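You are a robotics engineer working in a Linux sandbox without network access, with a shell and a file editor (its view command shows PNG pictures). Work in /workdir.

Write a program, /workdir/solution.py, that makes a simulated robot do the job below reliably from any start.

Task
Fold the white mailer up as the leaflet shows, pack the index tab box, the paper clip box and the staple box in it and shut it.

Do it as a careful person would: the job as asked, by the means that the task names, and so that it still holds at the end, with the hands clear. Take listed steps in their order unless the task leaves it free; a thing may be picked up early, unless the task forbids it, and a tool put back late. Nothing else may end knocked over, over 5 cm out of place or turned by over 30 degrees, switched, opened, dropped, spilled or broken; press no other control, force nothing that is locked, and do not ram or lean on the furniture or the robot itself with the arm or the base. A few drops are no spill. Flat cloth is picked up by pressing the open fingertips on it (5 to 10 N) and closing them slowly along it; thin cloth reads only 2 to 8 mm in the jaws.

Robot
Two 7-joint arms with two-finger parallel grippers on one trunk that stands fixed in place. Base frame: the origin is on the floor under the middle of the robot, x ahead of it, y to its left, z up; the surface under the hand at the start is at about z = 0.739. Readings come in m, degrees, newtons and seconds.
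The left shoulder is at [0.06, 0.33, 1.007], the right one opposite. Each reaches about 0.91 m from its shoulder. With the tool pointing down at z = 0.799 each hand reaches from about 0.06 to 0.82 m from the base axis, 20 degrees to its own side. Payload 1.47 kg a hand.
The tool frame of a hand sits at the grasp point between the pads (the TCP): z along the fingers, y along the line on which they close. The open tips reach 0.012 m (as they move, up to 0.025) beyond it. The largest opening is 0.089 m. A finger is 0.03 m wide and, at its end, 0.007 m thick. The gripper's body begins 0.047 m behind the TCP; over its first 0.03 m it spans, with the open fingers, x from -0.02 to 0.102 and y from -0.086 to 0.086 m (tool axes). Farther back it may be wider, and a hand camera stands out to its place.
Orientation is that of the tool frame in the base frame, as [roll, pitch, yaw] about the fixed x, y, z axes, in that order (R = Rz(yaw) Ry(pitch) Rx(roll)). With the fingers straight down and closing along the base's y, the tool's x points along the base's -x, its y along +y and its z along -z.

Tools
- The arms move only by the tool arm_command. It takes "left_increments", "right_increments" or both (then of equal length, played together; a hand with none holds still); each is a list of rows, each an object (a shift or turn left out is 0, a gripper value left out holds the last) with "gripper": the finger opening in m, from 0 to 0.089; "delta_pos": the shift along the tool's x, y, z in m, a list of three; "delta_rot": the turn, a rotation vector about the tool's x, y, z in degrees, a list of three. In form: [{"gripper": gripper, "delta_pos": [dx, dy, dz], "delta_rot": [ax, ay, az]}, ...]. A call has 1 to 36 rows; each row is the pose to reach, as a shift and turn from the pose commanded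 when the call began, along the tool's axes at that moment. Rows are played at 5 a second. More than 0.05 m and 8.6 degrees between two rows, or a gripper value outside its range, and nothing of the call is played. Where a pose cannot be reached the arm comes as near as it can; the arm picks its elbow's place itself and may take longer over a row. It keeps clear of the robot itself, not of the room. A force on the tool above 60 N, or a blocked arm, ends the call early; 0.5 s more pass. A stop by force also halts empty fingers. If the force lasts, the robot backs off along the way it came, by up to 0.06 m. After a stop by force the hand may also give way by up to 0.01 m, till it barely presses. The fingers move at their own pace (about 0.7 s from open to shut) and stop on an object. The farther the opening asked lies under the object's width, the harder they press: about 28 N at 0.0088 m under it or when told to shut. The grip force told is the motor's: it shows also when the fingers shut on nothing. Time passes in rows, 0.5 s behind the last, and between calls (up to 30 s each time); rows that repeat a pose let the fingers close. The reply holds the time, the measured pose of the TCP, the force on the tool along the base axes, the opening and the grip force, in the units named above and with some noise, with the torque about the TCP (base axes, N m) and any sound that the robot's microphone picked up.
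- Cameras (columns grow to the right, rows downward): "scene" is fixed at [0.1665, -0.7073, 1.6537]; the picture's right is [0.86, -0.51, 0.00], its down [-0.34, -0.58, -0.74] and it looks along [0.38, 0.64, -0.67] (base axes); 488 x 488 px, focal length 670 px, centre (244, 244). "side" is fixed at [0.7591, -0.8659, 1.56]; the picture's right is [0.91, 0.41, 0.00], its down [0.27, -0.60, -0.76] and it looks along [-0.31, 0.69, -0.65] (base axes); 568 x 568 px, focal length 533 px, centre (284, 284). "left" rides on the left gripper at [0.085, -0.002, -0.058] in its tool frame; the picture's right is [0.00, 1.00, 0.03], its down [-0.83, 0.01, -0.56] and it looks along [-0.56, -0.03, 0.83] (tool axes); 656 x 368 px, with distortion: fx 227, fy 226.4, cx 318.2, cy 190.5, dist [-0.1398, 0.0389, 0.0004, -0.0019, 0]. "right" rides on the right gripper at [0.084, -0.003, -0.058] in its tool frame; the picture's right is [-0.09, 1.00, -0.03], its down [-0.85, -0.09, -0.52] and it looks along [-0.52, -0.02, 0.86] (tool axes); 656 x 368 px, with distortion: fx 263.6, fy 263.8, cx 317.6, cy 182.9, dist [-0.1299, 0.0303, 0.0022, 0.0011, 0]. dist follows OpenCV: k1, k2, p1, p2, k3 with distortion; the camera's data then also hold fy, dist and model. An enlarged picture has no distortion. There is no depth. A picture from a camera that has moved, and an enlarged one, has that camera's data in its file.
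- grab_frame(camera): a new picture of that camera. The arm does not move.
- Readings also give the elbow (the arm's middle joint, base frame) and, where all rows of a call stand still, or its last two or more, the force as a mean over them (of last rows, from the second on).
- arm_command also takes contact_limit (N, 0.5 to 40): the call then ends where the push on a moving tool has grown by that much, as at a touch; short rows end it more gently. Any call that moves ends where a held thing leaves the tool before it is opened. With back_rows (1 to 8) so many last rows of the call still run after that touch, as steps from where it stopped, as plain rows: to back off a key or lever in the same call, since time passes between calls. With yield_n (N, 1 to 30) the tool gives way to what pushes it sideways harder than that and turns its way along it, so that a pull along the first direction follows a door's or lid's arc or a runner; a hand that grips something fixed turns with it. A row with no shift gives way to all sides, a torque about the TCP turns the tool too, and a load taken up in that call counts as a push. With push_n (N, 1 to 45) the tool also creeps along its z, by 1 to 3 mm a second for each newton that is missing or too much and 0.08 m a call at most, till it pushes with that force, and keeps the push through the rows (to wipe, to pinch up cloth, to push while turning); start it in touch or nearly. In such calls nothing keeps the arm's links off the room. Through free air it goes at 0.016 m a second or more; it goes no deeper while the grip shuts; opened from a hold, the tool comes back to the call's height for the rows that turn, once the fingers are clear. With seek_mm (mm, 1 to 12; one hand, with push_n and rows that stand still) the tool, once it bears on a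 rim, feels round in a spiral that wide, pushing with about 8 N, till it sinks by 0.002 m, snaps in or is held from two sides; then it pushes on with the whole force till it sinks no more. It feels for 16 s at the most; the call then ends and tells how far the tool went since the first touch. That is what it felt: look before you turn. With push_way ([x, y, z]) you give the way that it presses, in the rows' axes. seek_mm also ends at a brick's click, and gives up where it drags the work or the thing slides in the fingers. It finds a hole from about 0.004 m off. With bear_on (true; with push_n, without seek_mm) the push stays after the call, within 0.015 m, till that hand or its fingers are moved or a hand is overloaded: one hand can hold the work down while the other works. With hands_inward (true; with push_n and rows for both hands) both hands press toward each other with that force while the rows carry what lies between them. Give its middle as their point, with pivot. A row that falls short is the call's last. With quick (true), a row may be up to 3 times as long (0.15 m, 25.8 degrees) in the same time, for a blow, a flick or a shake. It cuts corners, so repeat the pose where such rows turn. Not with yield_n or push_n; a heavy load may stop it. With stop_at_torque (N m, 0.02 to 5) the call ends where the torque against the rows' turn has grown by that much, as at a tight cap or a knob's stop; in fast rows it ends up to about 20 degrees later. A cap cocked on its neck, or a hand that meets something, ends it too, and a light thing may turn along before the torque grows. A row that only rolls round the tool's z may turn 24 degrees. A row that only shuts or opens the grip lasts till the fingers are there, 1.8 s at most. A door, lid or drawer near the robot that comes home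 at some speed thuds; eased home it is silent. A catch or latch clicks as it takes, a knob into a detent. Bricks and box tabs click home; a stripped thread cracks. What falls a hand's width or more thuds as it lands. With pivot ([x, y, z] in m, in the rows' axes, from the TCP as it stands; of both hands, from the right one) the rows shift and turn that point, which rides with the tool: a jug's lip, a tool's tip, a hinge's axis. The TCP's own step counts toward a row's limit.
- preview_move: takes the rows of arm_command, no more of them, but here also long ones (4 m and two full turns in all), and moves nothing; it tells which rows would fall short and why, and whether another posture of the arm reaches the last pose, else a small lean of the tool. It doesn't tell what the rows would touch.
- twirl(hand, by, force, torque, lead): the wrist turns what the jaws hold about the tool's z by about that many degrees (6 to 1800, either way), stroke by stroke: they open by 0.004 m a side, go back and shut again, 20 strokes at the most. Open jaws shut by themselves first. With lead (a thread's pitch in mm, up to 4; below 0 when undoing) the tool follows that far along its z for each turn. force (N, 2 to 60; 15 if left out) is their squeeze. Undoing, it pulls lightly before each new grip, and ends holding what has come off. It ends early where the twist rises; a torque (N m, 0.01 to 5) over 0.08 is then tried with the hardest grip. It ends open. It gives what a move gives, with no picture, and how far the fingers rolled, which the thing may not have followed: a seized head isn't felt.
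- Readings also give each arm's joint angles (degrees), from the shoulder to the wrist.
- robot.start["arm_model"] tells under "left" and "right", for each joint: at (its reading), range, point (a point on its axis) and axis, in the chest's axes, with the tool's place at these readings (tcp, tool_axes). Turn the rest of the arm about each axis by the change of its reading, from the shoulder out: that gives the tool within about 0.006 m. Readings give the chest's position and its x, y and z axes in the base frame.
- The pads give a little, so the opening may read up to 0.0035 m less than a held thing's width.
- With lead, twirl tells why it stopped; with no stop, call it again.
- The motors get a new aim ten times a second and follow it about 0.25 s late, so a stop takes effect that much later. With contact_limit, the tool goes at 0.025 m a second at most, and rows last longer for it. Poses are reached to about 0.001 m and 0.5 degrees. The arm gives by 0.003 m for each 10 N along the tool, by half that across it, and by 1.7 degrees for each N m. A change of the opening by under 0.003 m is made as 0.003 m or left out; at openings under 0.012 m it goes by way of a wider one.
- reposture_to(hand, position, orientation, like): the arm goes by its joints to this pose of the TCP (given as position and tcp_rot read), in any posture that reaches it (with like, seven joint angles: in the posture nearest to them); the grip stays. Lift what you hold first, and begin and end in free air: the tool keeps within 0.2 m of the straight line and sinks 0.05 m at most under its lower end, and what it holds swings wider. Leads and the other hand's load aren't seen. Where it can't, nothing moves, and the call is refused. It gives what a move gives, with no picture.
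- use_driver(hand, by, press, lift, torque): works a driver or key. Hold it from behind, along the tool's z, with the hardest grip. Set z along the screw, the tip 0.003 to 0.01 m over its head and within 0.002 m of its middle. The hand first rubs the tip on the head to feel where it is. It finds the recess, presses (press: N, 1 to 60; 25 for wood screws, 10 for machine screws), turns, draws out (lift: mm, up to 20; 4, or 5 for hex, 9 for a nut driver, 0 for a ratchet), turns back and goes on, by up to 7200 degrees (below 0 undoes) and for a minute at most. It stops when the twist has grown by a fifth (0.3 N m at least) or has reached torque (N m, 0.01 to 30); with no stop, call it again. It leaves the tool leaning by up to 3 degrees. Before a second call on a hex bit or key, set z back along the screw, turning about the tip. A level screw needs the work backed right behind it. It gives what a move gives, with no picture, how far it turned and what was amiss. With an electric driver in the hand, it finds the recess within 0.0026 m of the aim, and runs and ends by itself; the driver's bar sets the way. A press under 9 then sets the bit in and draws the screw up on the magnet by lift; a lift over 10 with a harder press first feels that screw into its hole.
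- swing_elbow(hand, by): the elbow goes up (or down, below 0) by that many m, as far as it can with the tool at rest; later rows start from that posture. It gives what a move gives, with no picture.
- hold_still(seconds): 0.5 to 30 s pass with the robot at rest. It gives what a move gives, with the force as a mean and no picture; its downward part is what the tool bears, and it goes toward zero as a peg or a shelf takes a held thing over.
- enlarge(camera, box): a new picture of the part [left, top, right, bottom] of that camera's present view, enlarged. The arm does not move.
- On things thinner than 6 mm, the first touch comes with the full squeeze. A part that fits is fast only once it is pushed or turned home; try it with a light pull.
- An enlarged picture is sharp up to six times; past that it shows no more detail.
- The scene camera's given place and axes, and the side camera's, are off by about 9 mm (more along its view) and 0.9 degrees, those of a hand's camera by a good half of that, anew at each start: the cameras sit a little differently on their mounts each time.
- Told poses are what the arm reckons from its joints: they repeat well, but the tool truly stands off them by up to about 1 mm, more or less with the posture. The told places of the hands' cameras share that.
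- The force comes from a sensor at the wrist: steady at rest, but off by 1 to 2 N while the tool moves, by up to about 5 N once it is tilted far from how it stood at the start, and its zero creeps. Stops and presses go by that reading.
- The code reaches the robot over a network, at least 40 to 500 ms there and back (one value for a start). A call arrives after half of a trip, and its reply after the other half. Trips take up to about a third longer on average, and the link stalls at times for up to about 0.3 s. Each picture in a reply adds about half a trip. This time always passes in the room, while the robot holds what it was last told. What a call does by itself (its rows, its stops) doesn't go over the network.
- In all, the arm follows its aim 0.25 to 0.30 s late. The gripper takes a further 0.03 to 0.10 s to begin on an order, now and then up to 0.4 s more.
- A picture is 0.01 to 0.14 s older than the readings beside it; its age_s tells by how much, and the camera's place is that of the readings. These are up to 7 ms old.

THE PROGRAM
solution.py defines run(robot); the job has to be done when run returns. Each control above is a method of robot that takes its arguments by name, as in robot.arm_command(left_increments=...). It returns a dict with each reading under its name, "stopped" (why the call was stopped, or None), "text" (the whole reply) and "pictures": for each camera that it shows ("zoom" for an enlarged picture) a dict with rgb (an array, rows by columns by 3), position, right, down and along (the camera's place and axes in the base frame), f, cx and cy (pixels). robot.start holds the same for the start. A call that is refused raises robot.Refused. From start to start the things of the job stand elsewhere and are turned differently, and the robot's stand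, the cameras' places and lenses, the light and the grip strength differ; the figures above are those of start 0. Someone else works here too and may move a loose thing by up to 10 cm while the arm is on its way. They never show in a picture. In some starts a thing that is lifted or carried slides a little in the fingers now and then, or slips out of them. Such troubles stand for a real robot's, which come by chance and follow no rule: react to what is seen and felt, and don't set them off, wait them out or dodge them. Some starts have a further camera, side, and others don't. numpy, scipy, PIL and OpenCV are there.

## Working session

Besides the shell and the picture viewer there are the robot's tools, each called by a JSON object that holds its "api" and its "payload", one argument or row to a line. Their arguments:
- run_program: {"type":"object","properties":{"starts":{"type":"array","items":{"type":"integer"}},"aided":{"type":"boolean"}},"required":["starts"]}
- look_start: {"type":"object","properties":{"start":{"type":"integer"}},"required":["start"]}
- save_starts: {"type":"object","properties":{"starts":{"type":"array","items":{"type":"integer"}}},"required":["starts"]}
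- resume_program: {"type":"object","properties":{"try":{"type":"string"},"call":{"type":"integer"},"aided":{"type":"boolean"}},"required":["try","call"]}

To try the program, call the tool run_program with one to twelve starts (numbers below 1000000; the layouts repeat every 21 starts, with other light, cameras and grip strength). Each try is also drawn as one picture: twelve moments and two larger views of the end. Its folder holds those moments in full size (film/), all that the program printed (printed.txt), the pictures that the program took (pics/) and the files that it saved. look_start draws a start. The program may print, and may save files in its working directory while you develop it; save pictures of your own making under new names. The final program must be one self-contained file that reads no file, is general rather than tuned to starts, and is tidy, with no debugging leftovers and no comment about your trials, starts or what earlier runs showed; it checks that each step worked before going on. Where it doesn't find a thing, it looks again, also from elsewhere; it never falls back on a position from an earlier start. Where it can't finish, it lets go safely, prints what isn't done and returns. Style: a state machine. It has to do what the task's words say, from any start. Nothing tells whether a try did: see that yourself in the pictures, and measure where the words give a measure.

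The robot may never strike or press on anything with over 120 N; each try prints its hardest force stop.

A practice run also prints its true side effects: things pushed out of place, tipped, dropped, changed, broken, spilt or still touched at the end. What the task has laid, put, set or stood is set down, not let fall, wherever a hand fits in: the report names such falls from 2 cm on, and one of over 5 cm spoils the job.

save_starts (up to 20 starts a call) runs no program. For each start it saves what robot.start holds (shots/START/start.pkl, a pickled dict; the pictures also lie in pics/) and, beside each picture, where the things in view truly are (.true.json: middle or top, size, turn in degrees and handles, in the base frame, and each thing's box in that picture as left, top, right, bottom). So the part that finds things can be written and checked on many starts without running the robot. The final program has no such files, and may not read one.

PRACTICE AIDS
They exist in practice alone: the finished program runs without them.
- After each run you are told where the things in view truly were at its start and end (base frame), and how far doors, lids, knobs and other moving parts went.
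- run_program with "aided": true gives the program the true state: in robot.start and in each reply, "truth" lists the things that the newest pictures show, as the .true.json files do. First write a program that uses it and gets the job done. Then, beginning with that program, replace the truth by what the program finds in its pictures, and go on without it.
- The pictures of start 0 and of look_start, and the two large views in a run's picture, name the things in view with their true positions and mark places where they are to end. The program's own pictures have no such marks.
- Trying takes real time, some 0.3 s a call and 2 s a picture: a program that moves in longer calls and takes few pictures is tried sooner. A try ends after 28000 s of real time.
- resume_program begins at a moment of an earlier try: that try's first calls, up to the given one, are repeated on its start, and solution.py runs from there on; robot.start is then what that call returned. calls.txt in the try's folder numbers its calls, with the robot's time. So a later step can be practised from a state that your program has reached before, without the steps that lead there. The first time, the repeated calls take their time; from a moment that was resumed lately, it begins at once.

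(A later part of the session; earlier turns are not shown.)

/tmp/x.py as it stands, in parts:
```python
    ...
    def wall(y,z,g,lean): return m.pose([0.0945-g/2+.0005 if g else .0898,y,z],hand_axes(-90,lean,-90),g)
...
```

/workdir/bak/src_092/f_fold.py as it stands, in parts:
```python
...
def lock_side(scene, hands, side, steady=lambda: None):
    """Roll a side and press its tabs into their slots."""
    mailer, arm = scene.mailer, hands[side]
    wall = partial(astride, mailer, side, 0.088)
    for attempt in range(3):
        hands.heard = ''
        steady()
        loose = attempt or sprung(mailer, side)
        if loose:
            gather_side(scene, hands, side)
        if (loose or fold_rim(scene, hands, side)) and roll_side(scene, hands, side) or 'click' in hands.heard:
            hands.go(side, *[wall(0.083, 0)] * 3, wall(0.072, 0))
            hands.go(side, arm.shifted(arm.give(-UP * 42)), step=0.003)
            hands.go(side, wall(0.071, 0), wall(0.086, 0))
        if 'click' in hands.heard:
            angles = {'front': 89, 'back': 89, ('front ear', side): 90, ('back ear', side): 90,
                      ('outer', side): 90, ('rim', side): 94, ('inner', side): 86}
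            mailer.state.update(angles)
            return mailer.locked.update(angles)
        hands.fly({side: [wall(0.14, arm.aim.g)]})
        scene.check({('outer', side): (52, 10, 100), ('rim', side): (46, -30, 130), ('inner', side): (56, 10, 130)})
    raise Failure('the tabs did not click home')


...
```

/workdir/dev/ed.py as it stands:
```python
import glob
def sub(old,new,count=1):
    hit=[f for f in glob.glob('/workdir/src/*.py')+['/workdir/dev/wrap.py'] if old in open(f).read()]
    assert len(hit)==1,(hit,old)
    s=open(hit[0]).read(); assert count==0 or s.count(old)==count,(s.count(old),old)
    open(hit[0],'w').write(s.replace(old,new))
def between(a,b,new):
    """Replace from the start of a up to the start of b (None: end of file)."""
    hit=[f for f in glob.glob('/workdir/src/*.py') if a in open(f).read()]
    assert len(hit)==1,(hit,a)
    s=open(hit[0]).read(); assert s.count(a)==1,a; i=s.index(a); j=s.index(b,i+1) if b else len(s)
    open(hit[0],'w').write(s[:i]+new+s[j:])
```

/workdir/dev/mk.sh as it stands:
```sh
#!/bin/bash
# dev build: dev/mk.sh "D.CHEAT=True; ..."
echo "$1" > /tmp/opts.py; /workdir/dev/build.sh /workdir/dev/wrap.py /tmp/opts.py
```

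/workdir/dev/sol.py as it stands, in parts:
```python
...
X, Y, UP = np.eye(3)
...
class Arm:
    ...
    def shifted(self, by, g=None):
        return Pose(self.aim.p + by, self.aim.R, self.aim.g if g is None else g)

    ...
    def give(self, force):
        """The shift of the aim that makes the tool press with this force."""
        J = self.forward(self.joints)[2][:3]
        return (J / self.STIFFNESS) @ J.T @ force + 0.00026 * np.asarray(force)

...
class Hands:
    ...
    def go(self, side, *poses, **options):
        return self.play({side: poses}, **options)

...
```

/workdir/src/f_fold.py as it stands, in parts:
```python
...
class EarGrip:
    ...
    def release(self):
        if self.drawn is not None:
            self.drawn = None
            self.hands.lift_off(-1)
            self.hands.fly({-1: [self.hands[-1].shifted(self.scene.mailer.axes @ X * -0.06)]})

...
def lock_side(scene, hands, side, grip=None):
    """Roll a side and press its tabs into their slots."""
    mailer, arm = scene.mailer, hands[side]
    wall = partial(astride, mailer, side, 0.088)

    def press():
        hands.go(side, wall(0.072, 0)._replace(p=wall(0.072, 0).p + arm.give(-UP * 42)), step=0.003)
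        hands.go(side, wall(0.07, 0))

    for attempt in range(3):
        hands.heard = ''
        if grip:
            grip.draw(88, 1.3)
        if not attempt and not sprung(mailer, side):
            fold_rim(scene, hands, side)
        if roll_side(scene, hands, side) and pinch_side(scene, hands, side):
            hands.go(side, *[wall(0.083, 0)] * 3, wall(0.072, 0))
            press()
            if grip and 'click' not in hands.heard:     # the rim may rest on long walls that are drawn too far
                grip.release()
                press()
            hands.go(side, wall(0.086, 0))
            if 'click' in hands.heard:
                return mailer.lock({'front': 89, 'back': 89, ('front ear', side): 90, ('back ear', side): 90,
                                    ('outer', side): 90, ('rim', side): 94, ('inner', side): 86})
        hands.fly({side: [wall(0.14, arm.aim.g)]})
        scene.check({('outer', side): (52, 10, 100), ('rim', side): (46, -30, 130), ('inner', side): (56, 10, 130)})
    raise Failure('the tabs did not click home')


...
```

```bash
cd /workdir && cat > /tmp/e1.py <<'EOF'
from ed import *
sub("""    wall = partial(astride, mailer, side, 0.088)

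    def press():
        hands.go(side, wall(0.072, 0)._replace(p=wall(0.072, 0).p + arm.give(-UP * 42)), step=0.003)
        hands.go(side, wall(0.07, 0))

""","""    wall = partial(astride, mailer, side, 0.088)
""")
sub("""            press()
            if grip and 'click' not in hands.heard:     # the rim may rest on long walls that are drawn too far
                grip.release()
                press()
            hands.go(side, wall(0.086, 0))
""","""            hands.go(side, arm.shifted(arm.give(-UP * 42)), step=0.003)
            hands.go(side, wall(0.07, 0), wall(0.086, 0))
""")
EOF
dev/py /tmp/e1.py && cp -r src bak/src_100 && dev/mk.sh "ATTEMPTS=4" && sed -n '/^def lock_side/,/^def on_wall/p' src/f_fold.py
```

```text
def lock_side(scene, hands, side, grip=None):
    """Roll a side and press its tabs into their slots."""
    mailer, arm = scene.mailer, hands[side]
    wall = partial(astride, mailer, side, 0.088)
    for attempt in range(3):
        hands.heard = ''
        if grip:
            grip.draw(88, 1.3)
        if not attempt and not sprung(mailer, side):
            fold_rim(scene, hands, side)
        if roll_side(scene, hands, side) and pinch_side(scene, hands, side):
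            hands.go(side, *[wall(0.083, 0)] * 3, wall(0.072, 0))
            hands.go(side, arm.shifted(arm.give(-UP * 42)), step=0.003)
            hands.go(side, wall(0.07, 0), wall(0.086, 0))
            if 'click' in hands.heard:
                return mailer.lock({'front': 89, 'back': 89, ('front ear', side): 90, ('back ear', side): 90,
                                    ('outer', side): 90, ('rim', side): 94, ('inner', side): 86})
        hands.fly({side: [wall(0.14, arm.aim.g)]})
        scene.check({('outer', side): (52, 10, 100), ('rim', side): (46, -30, 130), ('inner', side): (56, 10, 130)})
    raise Failure('the tabs did not click home')


def on_wall(mailer, side, gap, out=0):
```

{"api": "run_program", "payload": {
  "starts": [147,149,152,157,158,163,165,166],
  "aided": true
}}

```text
start 147: the program ran to its end; ended at 771 s after 522 calls; force stops 0; side effects: none; picture: runs/100_start147/film.png
truly, at the start (base frame, m): white mailer middle [0.637, -0.007, 0.741], turned 119.0 degrees; index tab box middle [0.604, -0.235, 0.748], turned 167.0 degrees; white mailer inside top [0.633, -0.009, 0.742], turned 119.0 degrees; paper clip box middle [0.72, -0.268, 0.748], turned 164.0 degrees; staple box middle [0.624, 0.3, 0.747], turned 29.0 degrees; white mailer tuck flap middle [0.415, -0.128, 0.741], turned to -0.0 degrees (shut 90.0, open 0.0); white mailer left lid wing middle [0.537, -0.183, 0.741], turned to 0.0 degrees (shut 90.0, open 0.0); white mailer lid middle [0.486, -0.09, 0.741], turned to -0.0 degrees (shut 90.0, open 0.0); white mailer right inner wall middle [0.543, 0.166, 0.741], turned to 0.0 degrees (shut 90.0, open 0.0); white mailer right wall top middle [0.559, 0.135, 0.741], turned to 0.0 degrees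 (shut 90.0, open 0.0); white mailer right lid wing middle [0.436, 0.004, 0.741], turned to 0.0 degrees (shut 90.0, open 0.0); white mailer right back ear middle [0.508, 0.052, 0.741], turned to 0.0 degrees (shut 90.0, open 0.0); white mailer back wall middle [0.561, -0.049, 0.741], turned to -0.0 degrees (shut 90.0, open 0.0); white mailer left back ear middle [0.617, -0.148, 0.741], turned to 0.0 degrees (shut 90.0, open 0.0); white mailer right outer wall middle [0.577, 0.103, 0.741], turned to -0.0 degrees (shut 90.0, open 0.0); white mailer right front ear middle [0.657, 0.133, 0.741], turned to -0.0 degrees (shut 90.0, open 0.0)
truly, at the end (base frame, m): white mailer middle [0.436, -0.002, 0.741], turned 90.0 degrees; index tab box middle [0.433, -0.003, 0.751], turned -180.0 degrees; white mailer inside top [0.432, -0.002, 0.742], turned 90.0 degrees; paper clip box middle [0.435, -0.001, 0.768], turned -180.0 degrees; staple box middle [0.437, 0.0, 0.784], turned 1.0 degrees; white mailer right wall top middle [0.436, 0.088, 0.806], turned to 93.1 degrees (shut 90.0, open 0.0); white mailer left wall top middle [0.437, -0.092, 0.806], turned to 93.5 degrees (shut 90.0, open 0.0); white mailer right front ear middle [0.466, 0.088, 0.772], turned to 89.5 degrees (shut 90.0, open 0.0); white mailer left front ear middle [0.467, -0.092, 0.772], turned to 89.5 degrees (shut 90.0, open 0.0); white mailer right outer wall middle [0.436, 0.092, 0.774], turned to 89.6 degrees (shut 90.0, open 0.0); white mailer left outer wall middle [0.437, -0.095, 0.774], turned to 89.6 degrees (shut 90.0, open 0.0); white mailer right inner wall middle [0.436, 0.085, 0.774], turned to 86.3 degrees (shut 90.0, open 0.0); white mailer left inner wall middle [0.437, -0.088, 0.774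], turned to 85.9 degrees (shut 90.0, open 0.0); white mailer right lid wing middle [0.434, 0.081, 0.78], turned to 89.1 degrees (shut 90.0, open 0.0); white mailer left lid wing middle [0.435, -0.084, 0.78], turned to 89.0 degrees (shut 90.0, open 0.0); white mailer left back ear middle [0.407, -0.092, 0.772], turned to 89.5 degrees (shut 90.0, open 0.0)
truly, parts that move: white mailer tuck flap turns from 90 (shut) to 0 (open) degrees: -0 at the start, -0 to 111.5 on the way, 88.2 at the end; white mailer left lid wing turns from 90 (shut) to 0 (open) degrees: 0 at the start, 0 to 96.8 on the way, 89 at the end; white mailer lid turns from 90 (shut) to 0 (open) degrees: -0 at the start, -0 to 91.4 on the way, 91.4 at the end; white mailer right inner wall turns from 90 (shut) to 0 (open) degrees: 0 at the start, 0 to 110 on the way, 86.3 at the end; white mailer right wall top turns from 90 (shut) to 0 (open) degrees: 0 at the start, 0 to 99.2 on the way, 93.1 at the end; white mailer right lid wing turns from 90 (shut) to 0 (open) degrees: 0 at the start, 0 to 97.2 on the way, 89.1 at the end; white mailer right back ear turns from 90 (shut) to 0 (open) degrees: 0 at the start, -18.9 to 171.4 on the way, 89.5 at the end; white mailer back wall turns from 90 (shut) to 0 (open) degrees: -0 at the start, -0 to 145.7 on the way, 91.2 at the end
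The mailer is folded, packed and shut.

start 149: the program ran to its end; ended at 1113 s after 591 calls; force stops 0; side effects: none; picture: runs/100_start149/film.png
truly, at the start (base frame, m): white mailer middle [0.675, 0.019, 0.75], turned 116.0 degrees; index tab box middle [0.771, -0.277, 0.757], turned -175.0 degrees; white mailer inside top [0.672, 0.018, 0.752], turned 116.0 degrees; paper clip box middle [0.654, 0.344, 0.758], turned 121.0 degrees; staple box middle [0.622, -0.222, 0.757], turned -146.0 degrees; white mailer right lid wing middle [0.475, 0.039, 0.75], turned to 0.0 degrees (shut 90.0, open 0.0); white mailer right back ear middle [0.549, 0.084, 0.75], turned to 0.0 degrees (shut 90.0, open 0.0); white mailer tuck flap middle [0.449, -0.092, 0.75], turned to -0.0 degrees (shut 90.0, open 0.0); white mailer right inner wall middle [0.588, 0.196, 0.75], turned to 0.0 degrees (shut 90.0, open 0.0); white mailer right wall top middle [0.604, 0.165, 0.75], turned to 0.0 degrees (shut 90.0, open 0.0); white mailer left lid wing middle [0.568, -0.151, 0.75], turned to 0.0 degrees (shut 90.0, open 0.0); white mailer lid middle [0.522, -0.056, 0.75], turned to -0.0 degrees (shut 90.0, open 0.0); white mailer right outer wall middle [0.62, 0.132, 0.75], turned to -0.0 degrees (shut 90.0, open 0.0); white mailer back wall middle [0.598, -0.019, 0.75], turned to -0.0 degrees (shut 90.0, open 0.0); white mailer left back ear middle [0.649, -0.12, 0.75], turned to 0.0 degrees (shut 90.0, open 0.0); white mailer right front ear middle [0.701, 0.159, 0.75], turned to -0.0 degrees (shut 90.0, open 0.0)
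truly, at the end (base frame, m): white mailer middle [0.442, -0.002, 0.751], turned 89.0 degrees; index tab box middle [0.437, -0.002, 0.76], turned 180.0 degrees; white mailer inside top [0.438, -0.002, 0.752], turned 89.0 degrees; paper clip box middle [0.438, -0.002, 0.776], turned 179.0 degrees; staple box middle [0.438, -0.001, 0.793], turned 179.0 degrees; white mailer left front ear middle [0.518, -0.107, 0.779], turned to -52.9 degrees (shut 90.0, open 0.0); white mailer right front ear middle [0.521, 0.102, 0.779], turned to -52.1 degrees (shut 90.0, open 0.0); white mailer left wall top middle [0.44, -0.092, 0.816], turned to 94.9 degrees (shut 90.0, open 0.0); white mailer right wall top middle [0.443, 0.088, 0.816], turned to 93.4 degrees (shut 90.0, open 0.0); white mailer left outer wall middle [0.44, -0.095, 0.784], turned to 89.6 degrees (shut 90.0, open 0.0); white mailer right outer wall middle [0.443, 0.092, 0.784], turned to 89.6 degrees (shut 90.0, open 0.0); white mailer left inner wall middle [0.44, -0.089, 0.783], turned to 85.2 degrees (shut 90.0, open 0.0); white mailer left lid wing middle [0.439, -0.085, 0.79], turned to 88.3 degrees (shut 90.0, open 0.0); white mailer right inner wall middle [0.443, 0.085, 0.784], turned to 86.0 degrees (shut 90.0, open 0.0); white mailer right lid wing middle [0.442, 0.081, 0.79], turned to 89.1 degrees (shut 90.0, open 0.0); white mailer left back ear middle [0.411, -0.092, 0.781], turned to 89.5 degrees (shut 90.0, open 0.0)
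truly, parts that move: white mailer right lid wing turns from 90 (shut) to 0 (open) degrees: 0 at the start, 0 to 98.1 on the way, 89.1 at the end; white mailer right back ear turns from 90 (shut) to 0 (open) degrees: 0 at the start, -30.7 to 149.8 on the way, 89.5 at the end; white mailer tuck flap turns from 90 (shut) to 0 (open) degrees: -0 at the start, -0 to 110.8 on the way, 88 at the end; white mailer right inner wall turns from 90 (shut) to 0 (open) degrees: 0 at the start, 0 to 109.3 on the way, 86 at the end; white mailer right wall top turns from 90 (shut) to 0 (open) degrees: 0 at the start, 0 to 98.9 on the way, 93.4 at the end; white mailer left lid wing turns from 90 (shut) to 0 (open) degrees: 0 at the start, -0.1 to 96.1 on the way, 88.3 at the end; white mailer lid turns from 90 (shut) to 0 (open) degrees: -0 at the start, -0 to 91.4 on the way, 91.3 at the end; white mailer right outer wall turns from 90 (shut) to 0 (open) degrees: -0 at the start, -0.1 to 90.4 on the way, 89.6 at the end
Could not fold the front wall: the panel front stands at 57 degrees.
Could not pack the index tab box: the box has slipped out of the fingers.
The mailer is folded, packed and shut.

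start 152: the program ran to its end; ended at 1114 s after 704 calls; force stops 0; side effects: none; picture: runs/100_start152/film.png
truly, at the start (base frame, m): white mailer middle [0.54, -0.046, 0.751], turned -68.0 degrees; index tab box middle [0.886, -0.343, 0.757], turned 169.0 degrees; white mailer inside top [0.543, -0.045, 0.753], turned -68.0 degrees; paper clip box middle [0.524, 0.33, 0.758], turned -17.0 degrees; staple box middle [0.415, -0.259, 0.758], turned -91.0 degrees; white mailer right inner wall middle [0.614, -0.228, 0.751], turned to 0.0 degrees (shut 90.0, open 0.0); white mailer right wall top middle [0.601, -0.196, 0.751], turned to 0.0 degrees (shut 90.0, open 0.0); white mailer right front ear middle [0.504, -0.184, 0.751], turned to -0.0 degrees (shut 90.0, open 0.0); white mailer right outer wall middle [0.587, -0.163, 0.751], turned to -0.0 degrees (shut 90.0, open 0.0); white mailer left inner wall middle [0.465, 0.136, 0.751], turned to 0.0 degrees (shut 90.0, open 0.0); white mailer right back ear middle [0.661, -0.119, 0.751], turned to 0.0 degrees (shut 90.0, open 0.0); white mailer left wall top middle [0.478, 0.104, 0.751], turned to 0.0 degrees (shut 90.0, open 0.0); white mailer left outer wall middle [0.492, 0.071, 0.751], turned to -0.0 degrees (shut 90.0, open 0.0); white mailer left front ear middle [0.418, 0.027, 0.751], turned to -0.0 degrees (shut 90.0, open 0.0); white mailer front wall middle [0.46, -0.079, 0.751], turned to 0.0 degrees (shut 90.0, open 0.0); white mailer left back ear middle [0.575, 0.092, 0.751], turned to 0.0 degrees (shut 90.0, open 0.0)
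truly, at the end (base frame, m): white mailer middle [0.433, -0.003, 0.751], turned 89.0 degrees; index tab box middle [0.43, -0.003, 0.76], turned 179.0 degrees; white mailer inside top [0.429, -0.003, 0.753], turned 89.0 degrees; paper clip box middle [0.431, -0.005, 0.777], turned -2.0 degrees; staple box middle [0.43, -0.003, 0.793], turned 178.0 degrees; white mailer right wall top middle [0.435, 0.087, 0.816], turned to 92.6 degrees (shut 90.0, open 0.0); white mailer left wall top middle [0.431, -0.093, 0.816], turned to 94.7 degrees (shut 90.0, open 0.0); white mailer left front ear middle [0.462, -0.094, 0.782], turned to 89.5 degrees (shut 90.0, open 0.0); white mailer right outer wall middle [0.435, 0.091, 0.784], turned to 89.6 degrees (shut 90.0, open 0.0); white mailer right lid wing middle [0.434, 0.079, 0.79], turned to 89.0 degrees (shut 90.0, open 0.0); white mailer right front ear middle [0.466, 0.086, 0.782], turned to 89.5 degrees (shut 90.0, open 0.0); white mailer right inner wall middle [0.435, 0.083, 0.784], turned to 86.8 degrees (shut 90.0, open 0.0); white mailer left outer wall middle [0.431, -0.096, 0.784], turned to 89.6 degrees (shut 90.0, open 0.0); white mailer left lid wing middle [0.43, -0.086, 0.79], turned to 88.0 degrees (shut 90.0, open 0.0); white mailer right back ear middle [0.406, 0.088, 0.782], turned to 89.5 degrees (shut 90.0, open 0.0); white mailer left inner wall middle [0.432, -0.09, 0.784], turned to 85.6 degrees (shut 90.0, open 0.0)
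truly, parts that move: white mailer right inner wall turns from 90 (shut) to 0 (open) degrees: 0 at the start, 0 to 109.1 on the way, 86.8 at the end; white mailer right wall top turns from 90 (shut) to 0 (open) degrees: 0 at the start, 0 to 99.2 on the way, 92.6 at the end; white mailer right front ear turns from 90 (shut) to 0 (open) degrees: -0 at the start, -14.2 to 172 on the way, 89.5 at the end; white mailer right outer wall turns from 90 (shut) to 0 (open) degrees: -0 at the start, -0.1 to 90.5 on the way, 89.6 at the end; white mailer left inner wall turns from 90 (shut) to 0 (open) degrees: 0 at the start, 0 to 109.2 on the way, 85.6 at the end; white mailer right back ear turns from 90 (shut) to 0 (open) degrees: 0 at the start, -16 to 171.7 on the way, 89.5 at the end; white mailer left wall top turns from 90 (shut) to 0 (open) degrees: 0 at the start, 0 to 99.2 on the way, 94.7 at the end; white mailer left outer wall turns from 90 (shut) to 0 (open) degrees: -0 at the start, -0.1 to 90.5 on the way, 89.6 at the end
Could not press the lid home: the panel lid stands at 61 degrees.
Could not press the lid home: the panel lid stands at 61 degrees.
Could not press the lid home: the panel lid stands at 59 degrees.
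Could not fold the tuck flap: the jaws have missed the board.
Could not fold the tuck flap: the jaws have missed the board.
Could not fold the tuck flap: the jaws have missed the board.
Could not fold the tuck flap: the jaws have missed the board.
Not done: fold the tuck flap, tuck the flap in, press the lid home.

start 157: the program ran to its end; ended at 908 s after 586 calls; force stops 0; side effects: none; picture: runs/100_start157/film.png
truly, at the start (base frame, m): white mailer middle [0.519, 0.037, 0.746], turned 1.0 degrees; index tab box middle [0.798, -0.237, 0.753], turned -95.0 degrees; white mailer inside top [0.519, 0.041, 0.748], turned 1.0 degrees; paper clip box middle [0.622, 0.343, 0.754], turned 101.0 degrees; staple box middle [0.659, -0.111, 0.753], turned 19.0 degrees; white mailer left front ear middle [0.407, -0.051, 0.746], turned to -0.0 degrees (shut 90.0, open 0.0); white mailer front wall middle [0.521, -0.05, 0.746], turned to 0.0 degrees (shut 90.0, open 0.0); white mailer left lid wing middle [0.408, 0.205, 0.746], turned to 0.0 degrees (shut 90.0, open 0.0); white mailer left back ear middle [0.403, 0.119, 0.746], turned to 0.0 degrees (shut 90.0, open 0.0); white mailer lid middle [0.514, 0.208, 0.746], turned to -0.0 degrees (shut 90.0, open 0.0); white mailer back wall middle [0.516, 0.123, 0.746], turned to -0.0 degrees (shut 90.0, open 0.0); white mailer left outer wall middle [0.393, 0.033, 0.746], turned to -0.0 degrees (shut 90.0, open 0.0); white mailer tuck flap middle [0.512, 0.289, 0.746], turned to -0.0 degrees (shut 90.0, open 0.0); white mailer left wall top middle [0.357, 0.032, 0.746], turned to 0.0 degrees (shut 90.0, open 0.0); white mailer left inner wall middle [0.322, 0.032, 0.746], turned to 0.0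 degrees (shut 90.0, open 0.0); white mailer right front ear middle [0.635, -0.046, 0.746], turned to -0.0 degrees (shut 90.0, open 0.0)
truly, at the end (base frame, m): white mailer middle [0.427, 0.0, 0.746], turned 90.0 degrees; index tab box middle [0.423, 0.001, 0.756], turned 179.0 degrees; white mailer inside top [0.423, 0.0, 0.748], turned 90.0 degrees; paper clip box middle [0.423, 0.0, 0.773], turned 180.0 degrees; staple box middle [0.422, 0.0, 0.789], turned -1.0 degrees; white mailer left wall top middle [0.426, -0.09, 0.811], turned to 94.0 degrees (shut 90.0, open 0.0); white mailer right wall top middle [0.427, 0.09, 0.811], turned to 92.4 degrees (shut 90.0, open 0.0); white mailer left front ear middle [0.457, -0.09, 0.778], turned to 89.5 degrees (shut 90.0, open 0.0); white mailer right front ear middle [0.458, 0.09, 0.778], turned to 89.5 degrees (shut 90.0, open 0.0); white mailer left outer wall middle [0.426, -0.093, 0.779], turned to 89.6 degrees (shut 90.0, open 0.0); white mailer right outer wall middle [0.427, 0.094, 0.779], turned to 89.6 degrees (shut 90.0, open 0.0); white mailer left inner wall middle [0.426, -0.086, 0.779], turned to 85.4 degrees (shut 90.0, open 0.0); white mailer left lid wing middle [0.425, -0.082, 0.785], turned to 89.0 degrees (shut 90.0, open 0.0); white mailer right inner wall middle [0.427, 0.087, 0.779], turned to 86.9 degrees (shut 90.0, open 0.0); white mailer right lid wing middle [0.426, 0.083, 0.785], turned to 89.1 degrees (shut 90.0, open 0.0); white mailer left back ear middle [0.397, -0.09, 0.777], turned to 89.5 degrees (shut 90.0, open 0.0)
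truly, parts that move: white mailer left front ear turns from 90 (shut) to 0 (open) degrees: -0 at the start, -6.7 to 172 on the way, 89.5 at the end; white mailer front wall turns from 90 (shut) to 0 (open) degrees: 0 at the start, 0 to 141.6 on the way, 89.3 at the end; white mailer left lid wing turns from 90 (shut) to 0 (open) degrees: 0 at the start, 0 to 96.1 on the way, 89 at the end; white mailer left back ear turns from 90 (shut) to 0 (open) degrees: 0 at the start, -8 to 171.5 on the way, 89.5 at the end; white mailer lid turns from 90 (shut) to 0 (open) degrees: -0 at the start, -0 to 91.5 on the way, 91.4 at the end; white mailer back wall turns from 90 (shut) to 0 (open) degrees: -0 at the start, -0 to 142.1 on the way, 91.1 at the end; white mailer left outer wall turns from 90 (shut) to 0 (open) degrees: -0 at the start, -0.1 to 90.5 on the way, 89.6 at the end; white mailer tuck flap turns from 90 (shut) to 0 (open) degrees: -0 at the start, -0.3 to 106.3 on the way, 88.1 at the end
The mailer is folded, packed and shut.

start 158: the program ran to its end; ended at 981 s after 618 calls; force stops 0; side effects: none; picture: runs/100_start158/film.png
truly, at the start (base frame, m): white mailer middle [0.624, 0.21, 0.739], turned 63.0 degrees; index tab box middle [0.808, 0.156, 0.745], turned 106.0 degrees; white mailer inside top [0.62, 0.212, 0.74], turned 63.0 degrees; paper clip box middle [0.517, -0.147, 0.746], turned -44.0 degrees; staple box middle [0.758, 0.005, 0.745], turned -167.0 degrees; white mailer left inner wall middle [0.533, 0.035, 0.739], turned to 0.0 degrees (shut 90.0, open 0.0); white mailer tuck flap middle [0.4, 0.326, 0.739], turned to -0.0 degrees (shut 90.0, open 0.0); white mailer left lid wing middle [0.423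, 0.195, 0.739], turned to 0.0 degrees (shut 90.0, open 0.0); white mailer lid middle [0.472, 0.289, 0.739], turned to -0.0 degrees (shut 90.0, open 0.0); white mailer left wall top middle [0.549, 0.066, 0.739], turned to 0.0 degrees (shut 90.0, open 0.0); white mailer left back ear middle [0.496, 0.148, 0.739], turned to 0.0 degrees (shut 90.0, open 0.0); white mailer back wall middle [0.547, 0.25, 0.739], turned to -0.0 degrees (shut 90.0, open 0.0); white mailer left outer wall middle [0.566, 0.098, 0.739], turned to -0.0 degrees (shut 90.0, open 0.0); white mailer right lid wing middle [0.52, 0.383, 0.739], turned to 0.0 degrees (shut 90.0, open 0.0); white mailer left front ear middle [0.647, 0.069, 0.739], turned to -0.0 degrees (shut 90.0, open 0.0); white mailer right back ear middle [0.601, 0.35, 0.739], turned to 0.0 degrees (shut 90.0, open 0.0)
truly, at the end (base frame, m): white mailer middle [0.434, 0.001, 0.739], turned 86.0 degrees; index tab box middle [0.436, 0.002, 0.748], turned -4.0 degrees; white mailer inside top [0.43, 0.001, 0.74], turned 86.0 degrees; paper clip box middle [0.434, 0.001, 0.765], turned -5.0 degrees; staple box middle [0.434, 0.0, 0.781], turned 175.0 degrees; white mailer left wall top middle [0.428, -0.089, 0.804], turned to 94.5 degrees (shut 90.0, open 0.0); white mailer right wall top middle [0.441, 0.091, 0.804], turned to 93.2 degrees (shut 90.0, open 0.0); white mailer left front ear middle [0.459, -0.091, 0.77], turned to 89.5 degrees (shut 90.0, open 0.0); white mailer right front ear middle [0.471, 0.089, 0.77], turned to 89.5 degrees (shut 90.0, open 0.0); white mailer left outer wall middle [0.428, -0.092, 0.772], turned to 89.6 degrees (shut 90.0, open 0.0); white mailer right outer wall middle [0.441, 0.094, 0.772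], turned to 89.6 degrees (shut 90.0, open 0.0); white mailer left inner wall middle [0.429, -0.086, 0.771], turned to 85.9 degrees (shut 90.0, open 0.0); white mailer left lid wing middle [0.427, -0.082, 0.778], turned to 88.0 degrees (shut 90.0, open 0.0); white mailer right inner wall middle [0.44, 0.087, 0.772], turned to 86.2 degrees (shut 90.0, open 0.0); white mailer right lid wing middle [0.439, 0.083, 0.778], turned to 89.1 degrees (shut 90.0, open 0.0); white mailer left back ear middle [0.399, -0.087, 0.77], turned to 89.5 degrees (shut 90.0, open 0.0)
truly, parts that move: white mailer left inner wall turns from 90 (shut) to 0 (open) degrees: 0 at the start, 0 to 108 on the way, 85.9 at the end; white mailer tuck flap turns from 90 (shut) to 0 (open) degrees: -0 at the start, -0.3 to 105.8 on the way, 88.2 at the end; white mailer left lid wing turns from 90 (shut) to 0 (open) degrees: 0 at the start, 0 to 96.6 on the way, 88 at the end; white mailer lid turns from 90 (shut) to 0 (open) degrees: -0 at the start, -0 to 91.4 on the way, 91.4 at the end; white mailer left wall top turns from 90 (shut) to 0 (open) degrees: 0 at the start, 0 to 99 on the way, 94.5 at the end; white mailer left back ear turns from 90 (shut) to 0 (open) degrees: 0 at the start, -10.9 to 171.5 on the way, 89.5 at the end; white mailer back wall turns from 90 (shut) to 0 (open) degrees: -0 at the start, -0 to 143.1 on the way, 91.2 at the end; white mailer left outer wall turns from 90 (shut) to 0 (open) degrees: -0 at the start, -0.1 to 90.5 on the way, 89.6 at the end
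Could not tuck the flap in: the mailer is not seen as it should be.
The mailer is folded, packed and shut.

start 163: the program ran to its end; ended at 654 s after 407 calls; force stops 0; side effects: none; picture: runs/100_start163/film.png
truly, at the start (base frame, m): white mailer middle [0.547, 0.064, 0.747], turned 75.0 degrees; index tab box middle [0.861, -0.062, 0.754], turned -39.0 degrees; white mailer inside top [0.543, 0.065, 0.749], turned 75.0 degrees; paper clip box middle [0.587, 0.354, 0.754], turned 56.0 degrees; staple box middle [0.793, -0.363, 0.754], turned -168.0 degrees; white mailer left inner wall middle [0.495, -0.126, 0.747], turned to 0.0 degrees (shut 90.0, open 0.0); white mailer left wall top middle [0.504, -0.092, 0.747], turned to 0.0 degrees (shut 90.0, open 0.0); white mailer right lid wing middle [0.409, 0.211, 0.747], turned to 0.0 degrees (shut 90.0, open 0.0); white mailer right back ear middle [0.495, 0.196, 0.747], turned to 0.0 degrees (shut 90.0, open 0.0); white mailer left outer wall middle [0.514, -0.058, 0.747], turned to -0.0 degrees (shut 90.0, open 0.0); white mailer lid middle [0.381, 0.109, 0.747], turned to -0.0 degrees (shut 90.0, open 0.0); white mailer back wall middle [0.463, 0.087, 0.747], turned to -0.0 degrees (shut 90.0, open 0.0); white mailer left back ear middle [0.435, -0.023, 0.747], turned to 0.0 degrees (shut 90.0, open 0.0); white mailer tuck flap middle [0.303, 0.131, 0.747], turned to -0.0 degrees (shut 90.0, open 0.0); white mailer left front ear middle [0.599, -0.068, 0.747], turned to -0.0 degrees (shut 90.0, open 0.0); white mailer right outer wall middle [0.58, 0.185, 0.747], turned to -0.0 degrees (shut 90.0, open 0.0)
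truly, at the end (base frame, m): white mailer middle [0.55, -0.028, 0.747], turned 86.0 degrees; index tab box middle [0.7, -0.241, 0.754], turned -55.0 degrees; white mailer inside top [0.546, -0.028, 0.749], turned 86.0 degrees; paper clip box middle [0.591, 0.39, 0.754], turned 59.0 degrees; staple box middle [0.7, -0.39, 0.754], turned -171.0 degrees; white mailer left back ear middle [0.49, -0.125, 0.785], turned to 63.1 degrees (shut 90.0, open 0.0); white mailer left wall top middle [0.539, -0.189, 0.756], turned to -0.0 degrees (shut 90.0, open 0.0); white mailer left inner wall middle [0.537, -0.224, 0.761], turned to 0.0 degrees (shut 90.0, open 0.0); white mailer left outer wall middle [0.541, -0.153, 0.751], turned to 7.5 degrees (shut 90.0, open 0.0); white mailer left front ear middle [0.583, -0.13, 0.783], turned to 66.7 degrees (shut 90.0, open 0.0); white mailer left lid wing middle [0.43, -0.126, 0.849], turned to 1.0 degrees (shut 90.0, open 0.0); white mailer back wall middle [0.478, -0.023, 0.774], turned to 56.3 degrees (shut 90.0, open 0.0); white mailer lid middle [0.437, -0.02, 0.848], turned to 7.5 degrees (shut 90.0, open 0.0); white mailer front wall middle [0.611, -0.032, 0.779], turned to 76.6 degrees (shut 90.0, open 0.0); white mailer tuck flap middle [0.401, -0.018, 0.921], turned to -0.0 degrees (shut 90.0, open 0.0); white mailer right wall top middle [0.559, 0.105, 0.801], turned to 54.1 degrees (shut 90.0, open 0.0)
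truly, parts that move: white mailer left inner wall turns from 90 (shut) to 0 (open) degrees: 0 at the start, 0 to 0 on the way, 0 at the end; white mailer left wall top turns from 90 (shut) to 0 (open) degrees: 0 at the start, 0 to 0.5 on the way, -0 at the end; white mailer right lid wing turns from 90 (shut) to 0 (open) degrees: 0 at the start, 0 to 1.5 on the way, 1.3 at the end; white mailer right back ear turns from 90 (shut) to 0 (open) degrees: 0 at the start, -5.3 to 172 on the way, 84.2 at the end; white mailer left outer wall turns from 90 (shut) to 0 (open) degrees: -0 at the start, -0.1 to 25 on the way, 7.5 at the end; white mailer lid turns from 90 (shut) to 0 (open) degrees: -0 at the start, -0 to 12.7 on the way, 7.5 at the end; white mailer back wall turns from 90 (shut) to 0 (open) degrees: -0 at the start, -0 to 139.9 on the way, 56.3 at the end; white mailer left back ear turns from 90 (shut) to 0 (open) degrees: 0 at the start, -3.1 to 172 on the way, 63.1 at the end
Could not lock the first side: the mailer is not seen as it should be.
Could not lock the first side: the mailer is not seen as it should be.
Could not lock the first side: the mailer is not seen as it should be.
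Could not lock the first side: the mailer is not seen as it should be.
Not done: lock the first side, lock the other side, place the tray, pack the index tab box, pack the paper clip box, pack the staple box, fold the wings, fold the tuck flap, tuck the flap in, press the lid home.

start 165: the program ran to its end; ended at 848 s after 568 calls; force stops 0; side effects: none; picture: runs/100_start165/film.png
truly, at the start (base frame, m): white mailer middle [0.523, 0.182, 0.747], turned -171.0 degrees; index tab box middle [0.872, 0.098, 0.753], turned -167.0 degrees; white mailer inside top [0.524, 0.178, 0.749], turned -171.0 degrees; paper clip box middle [0.6, 0.485, 0.753], turned 138.0 degrees; staple box middle [0.596, -0.186, 0.754], turned 119.0 degrees; white mailer right lid wing middle [0.444, -0.004, 0.747], turned to 0.0 degrees (shut 90.0, open 0.0); white mailer tuck flap middle [0.561, -0.068, 0.747], turned to -0.0 degrees (shut 90.0, open 0.0); white mailer lid middle [0.549, 0.012, 0.747], turned to -0.0 degrees (shut 90.0, open 0.0); white mailer right back ear middle [0.423, 0.081, 0.747], turned to 0.0 degrees (shut 90.0, open 0.0); white mailer back wall middle [0.536, 0.096, 0.747], turned to -0.0 degrees (shut 90.0, open 0.0); white mailer left lid wing middle [0.653, 0.028, 0.747], turned to 0.0 degrees (shut 90.0, open 0.0); white mailer right front ear middle [0.398, 0.249, 0.747], turned to -0.0 degrees (shut 90.0, open 0.0); white mailer right outer wall middle [0.399, 0.163, 0.747], turned to -0.0 degrees (shut 90.0, open 0.0); white mailer right wall top middle [0.363, 0.158, 0.747], turned to 0.0 degrees (shut 90.0, open 0.0); white mailer right inner wall middle [0.328, 0.152, 0.747], turned to 0.0 degrees (shut 90.0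, open 0.0); white mailer front wall middle [0.51, 0.267, 0.747], turned to 0.0 degrees (shut 90.0, open 0.0)
truly, at the end (base frame, m): white mailer middle [0.434, -0.002, 0.747], turned 89.0 degrees; index tab box middle [0.432, -0.003, 0.756], turned 179.0 degrees; white mailer inside top [0.43, -0.002, 0.749], turned 89.0 degrees; paper clip box middle [0.43, -0.004, 0.772], turned 179.0 degrees; staple box middle [0.43, -0.003, 0.788], turned 179.0 degrees; white mailer left wall top middle [0.433, -0.092, 0.812], turned to 93.7 degrees (shut 90.0, open 0.0); white mailer right wall top middle [0.435, 0.088, 0.812], turned to 92.8 degrees (shut 90.0, open 0.0); white mailer left front ear middle [0.463, -0.093, 0.779], turned to 89.5 degrees (shut 90.0, open 0.0); white mailer right front ear middle [0.465, 0.087, 0.779], turned to 89.5 degrees (shut 90.0, open 0.0); white mailer left outer wall middle [0.432, -0.096, 0.78], turned to 89.6 degrees (shut 90.0, open 0.0); white mailer right outer wall middle [0.435, 0.091, 0.78], turned to 89.6 degrees (shut 90.0, open 0.0); white mailer left inner wall middle [0.433, -0.089, 0.78], turned to 85.7 degrees (shut 90.0, open 0.0); white mailer left lid wing middle [0.431, -0.085, 0.786], turned to 89.0 degrees (shut 90.0, open 0.0); white mailer right inner wall middle [0.435, 0.084, 0.78], turned to 86.6 degrees (shut 90.0, open 0.0); white mailer right lid wing middle [0.434, 0.08, 0.786], turned to 89.1 degrees (shut 90.0, open 0.0); white mailer left back ear middle [0.403, -0.092, 0.778], turned to 89.5 degrees (shut 90.0, open 0.0)
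truly, parts that move: white mailer right lid wing turns from 90 (shut) to 0 (open) degrees: 0 at the start, -0.6 to 96.8 on the way, 89.1 at the end; white mailer tuck flap turns from 90 (shut) to 0 (open) degrees: -0 at the start, -1 to 108.8 on the way, 88.2 at the end; white mailer lid turns from 90 (shut) to 0 (open) degrees: -0 at the start, -0 to 91.4 on the way, 91.4 at the end; white mailer right back ear turns from 90 (shut) to 0 (open) degrees: 0 at the start, -7.6 to 171.1 on the way, 89.5 at the end; white mailer back wall turns from 90 (shut) to 0 (open) degrees: -0 at the start, -0 to 141.5 on the way, 91.2 at the end; white mailer left lid wing turns from 90 (shut) to 0 (open) degrees: 0 at the start, 0 to 98.1 on the way, 89 at the end; white mailer right front ear turns from 90 (shut) to 0 (open) degrees: -0 at the start, -6.9 to 172 on the way, 89.5 at the end; white mailer right outer wall turns from 90 (shut) to 0 (open) degrees: -0 at the start, -0.1 to 90.4 on the way, 89.6 at the end
The mailer is folded, packed and shut.

start 166: the program ran to its end; ended at 897 s after 640 calls; force stops 0; side effects: none; picture: runs/100_start166/film.png
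truly, at the start (base frame, m): white mailer middle [0.518, -0.089, 0.75], turned -105.0 degrees; index tab box middle [0.602, -0.426, 0.757], turned -107.0 degrees; white mailer inside top [0.522, -0.09, 0.752], turned -105.0 degrees; paper clip box middle [0.849, -0.23, 0.757], turned 19.0 degrees; staple box middle [0.559, 0.209, 0.757], turned 7.0 degrees; white mailer right inner wall middle [0.466, -0.279, 0.75], turned to 0.0 degrees (shut 90.0, open 0.0); white mailer right wall top middle [0.475, -0.245, 0.75], turned to 0.0 degrees (shut 90.0, open 0.0); white mailer right outer wall middle [0.485, -0.21, 0.75], turned to -0.0 degrees (shut 90.0, open 0.0); white mailer right back ear middle [0.57, -0.221, 0.75], turned to 0.0 degrees (shut 90.0, open 0.0); white mailer right front ear middle [0.406, -0.176, 0.75], turned to -0.0 degrees (shut 90.0, open 0.0); white mailer left front ear middle [0.466, 0.043, 0.75], turned to -0.0 degrees (shut 90.0, open 0.0); white mailer right lid wing middle [0.656, -0.236, 0.75], turned to 0.0 degrees (shut 90.0, open 0.0); white mailer front wall middle [0.435, -0.066, 0.75], turned to 0.0 degrees (shut 90.0, open 0.0); white mailer left outer wall middle [0.551, 0.033, 0.75], turned to -0.0 degrees (shut 90.0, open 0.0); white mailer left wall top middle [0.56, 0.067, 0.75], turned to 0.0 degrees (shut 90.0, open 0.0); white mailer left inner wall middle [0.57, 0.101, 0.75], turned to 0.0 degrees (shut 90.0, open 0.0)
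truly, at the end (base frame, m): white mailer middle [0.437, 0.002, 0.75], turned 89.0 degrees; index tab box middle [0.434, 0.001, 0.76], turned 179.0 degrees; white mailer inside top [0.433, 0.002, 0.752], turned 89.0 degrees; paper clip box middle [0.43, 0.002, 0.777], turned -1.0 degrees; staple box middle [0.429, 0.002, 0.793], turned -1.0 degrees; white mailer left wall top middle [0.436, -0.088, 0.815], turned to 93.7 degrees (shut 90.0, open 0.0); white mailer right wall top middle [0.438, 0.092, 0.815], turned to 93.1 degrees (shut 90.0, open 0.0); white mailer left front ear middle [0.466, -0.089, 0.782], turned to 89.5 degrees (shut 90.0, open 0.0); white mailer right front ear middle [0.469, 0.091, 0.782], turned to 89.5 degrees (shut 90.0, open 0.0); white mailer left outer wall middle [0.436, -0.092, 0.783], turned to 89.6 degrees (shut 90.0, open 0.0); white mailer right outer wall middle [0.438, 0.095, 0.783], turned to 89.6 degrees (shut 90.0, open 0.0); white mailer left inner wall middle [0.436, -0.085, 0.783], turned to 85.6 degrees (shut 90.0, open 0.0); white mailer left lid wing middle [0.434, -0.081, 0.789], turned to 89.0 degrees (shut 90.0, open 0.0); white mailer right inner wall middle [0.438, 0.088, 0.783], turned to 86.2 degrees (shut 90.0, open 0.0); white mailer right lid wing middle [0.437, 0.084, 0.789], turned to 89.1 degrees (shut 90.0, open 0.0); white mailer left back ear middle [0.406, -0.088, 0.781], turned to 89.5 degrees (shut 90.0, open 0.0)
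truly, parts that move: white mailer right inner wall turns from 90 (shut) to 0 (open) degrees: 0 at the start, 0 to 109.8 on the way, 86.2 at the end; white mailer right wall top turns from 90 (shut) to 0 (open) degrees: 0 at the start, 0 to 98.5 on the way, 93.1 at the end; white mailer right outer wall turns from 90 (shut) to 0 (open) degrees: -0 at the start, -0 to 90.4 on the way, 89.6 at the end; white mailer right back ear turns from 90 (shut) to 0 (open) degrees: 0 at the start, -15.6 to 171.4 on the way, 89.5 at the end; white mailer right front ear turns from 90 (shut) to 0 (open) degrees: -0 at the start, -14.5 to 172 on the way, 89.5 at the end; white mailer left front ear turns from 90 (shut) to 0 (open) degrees: -0 at the start, -14.4 to 172 on the way, 89.5 at the end; white mailer right lid wing turns from 90 (shut) to 0 (open) degrees: 0 at the start, 0 to 96.4 on the way, 89.1 at the end; white mailer front wall turns from 90 (shut) to 0 (open) degrees: 0 at the start, 0 to 144.6 on the way, 89.2 at the end
Could not lift the back wall: it has slipped off the finger.
The mailer is folded, packed and shut.
```

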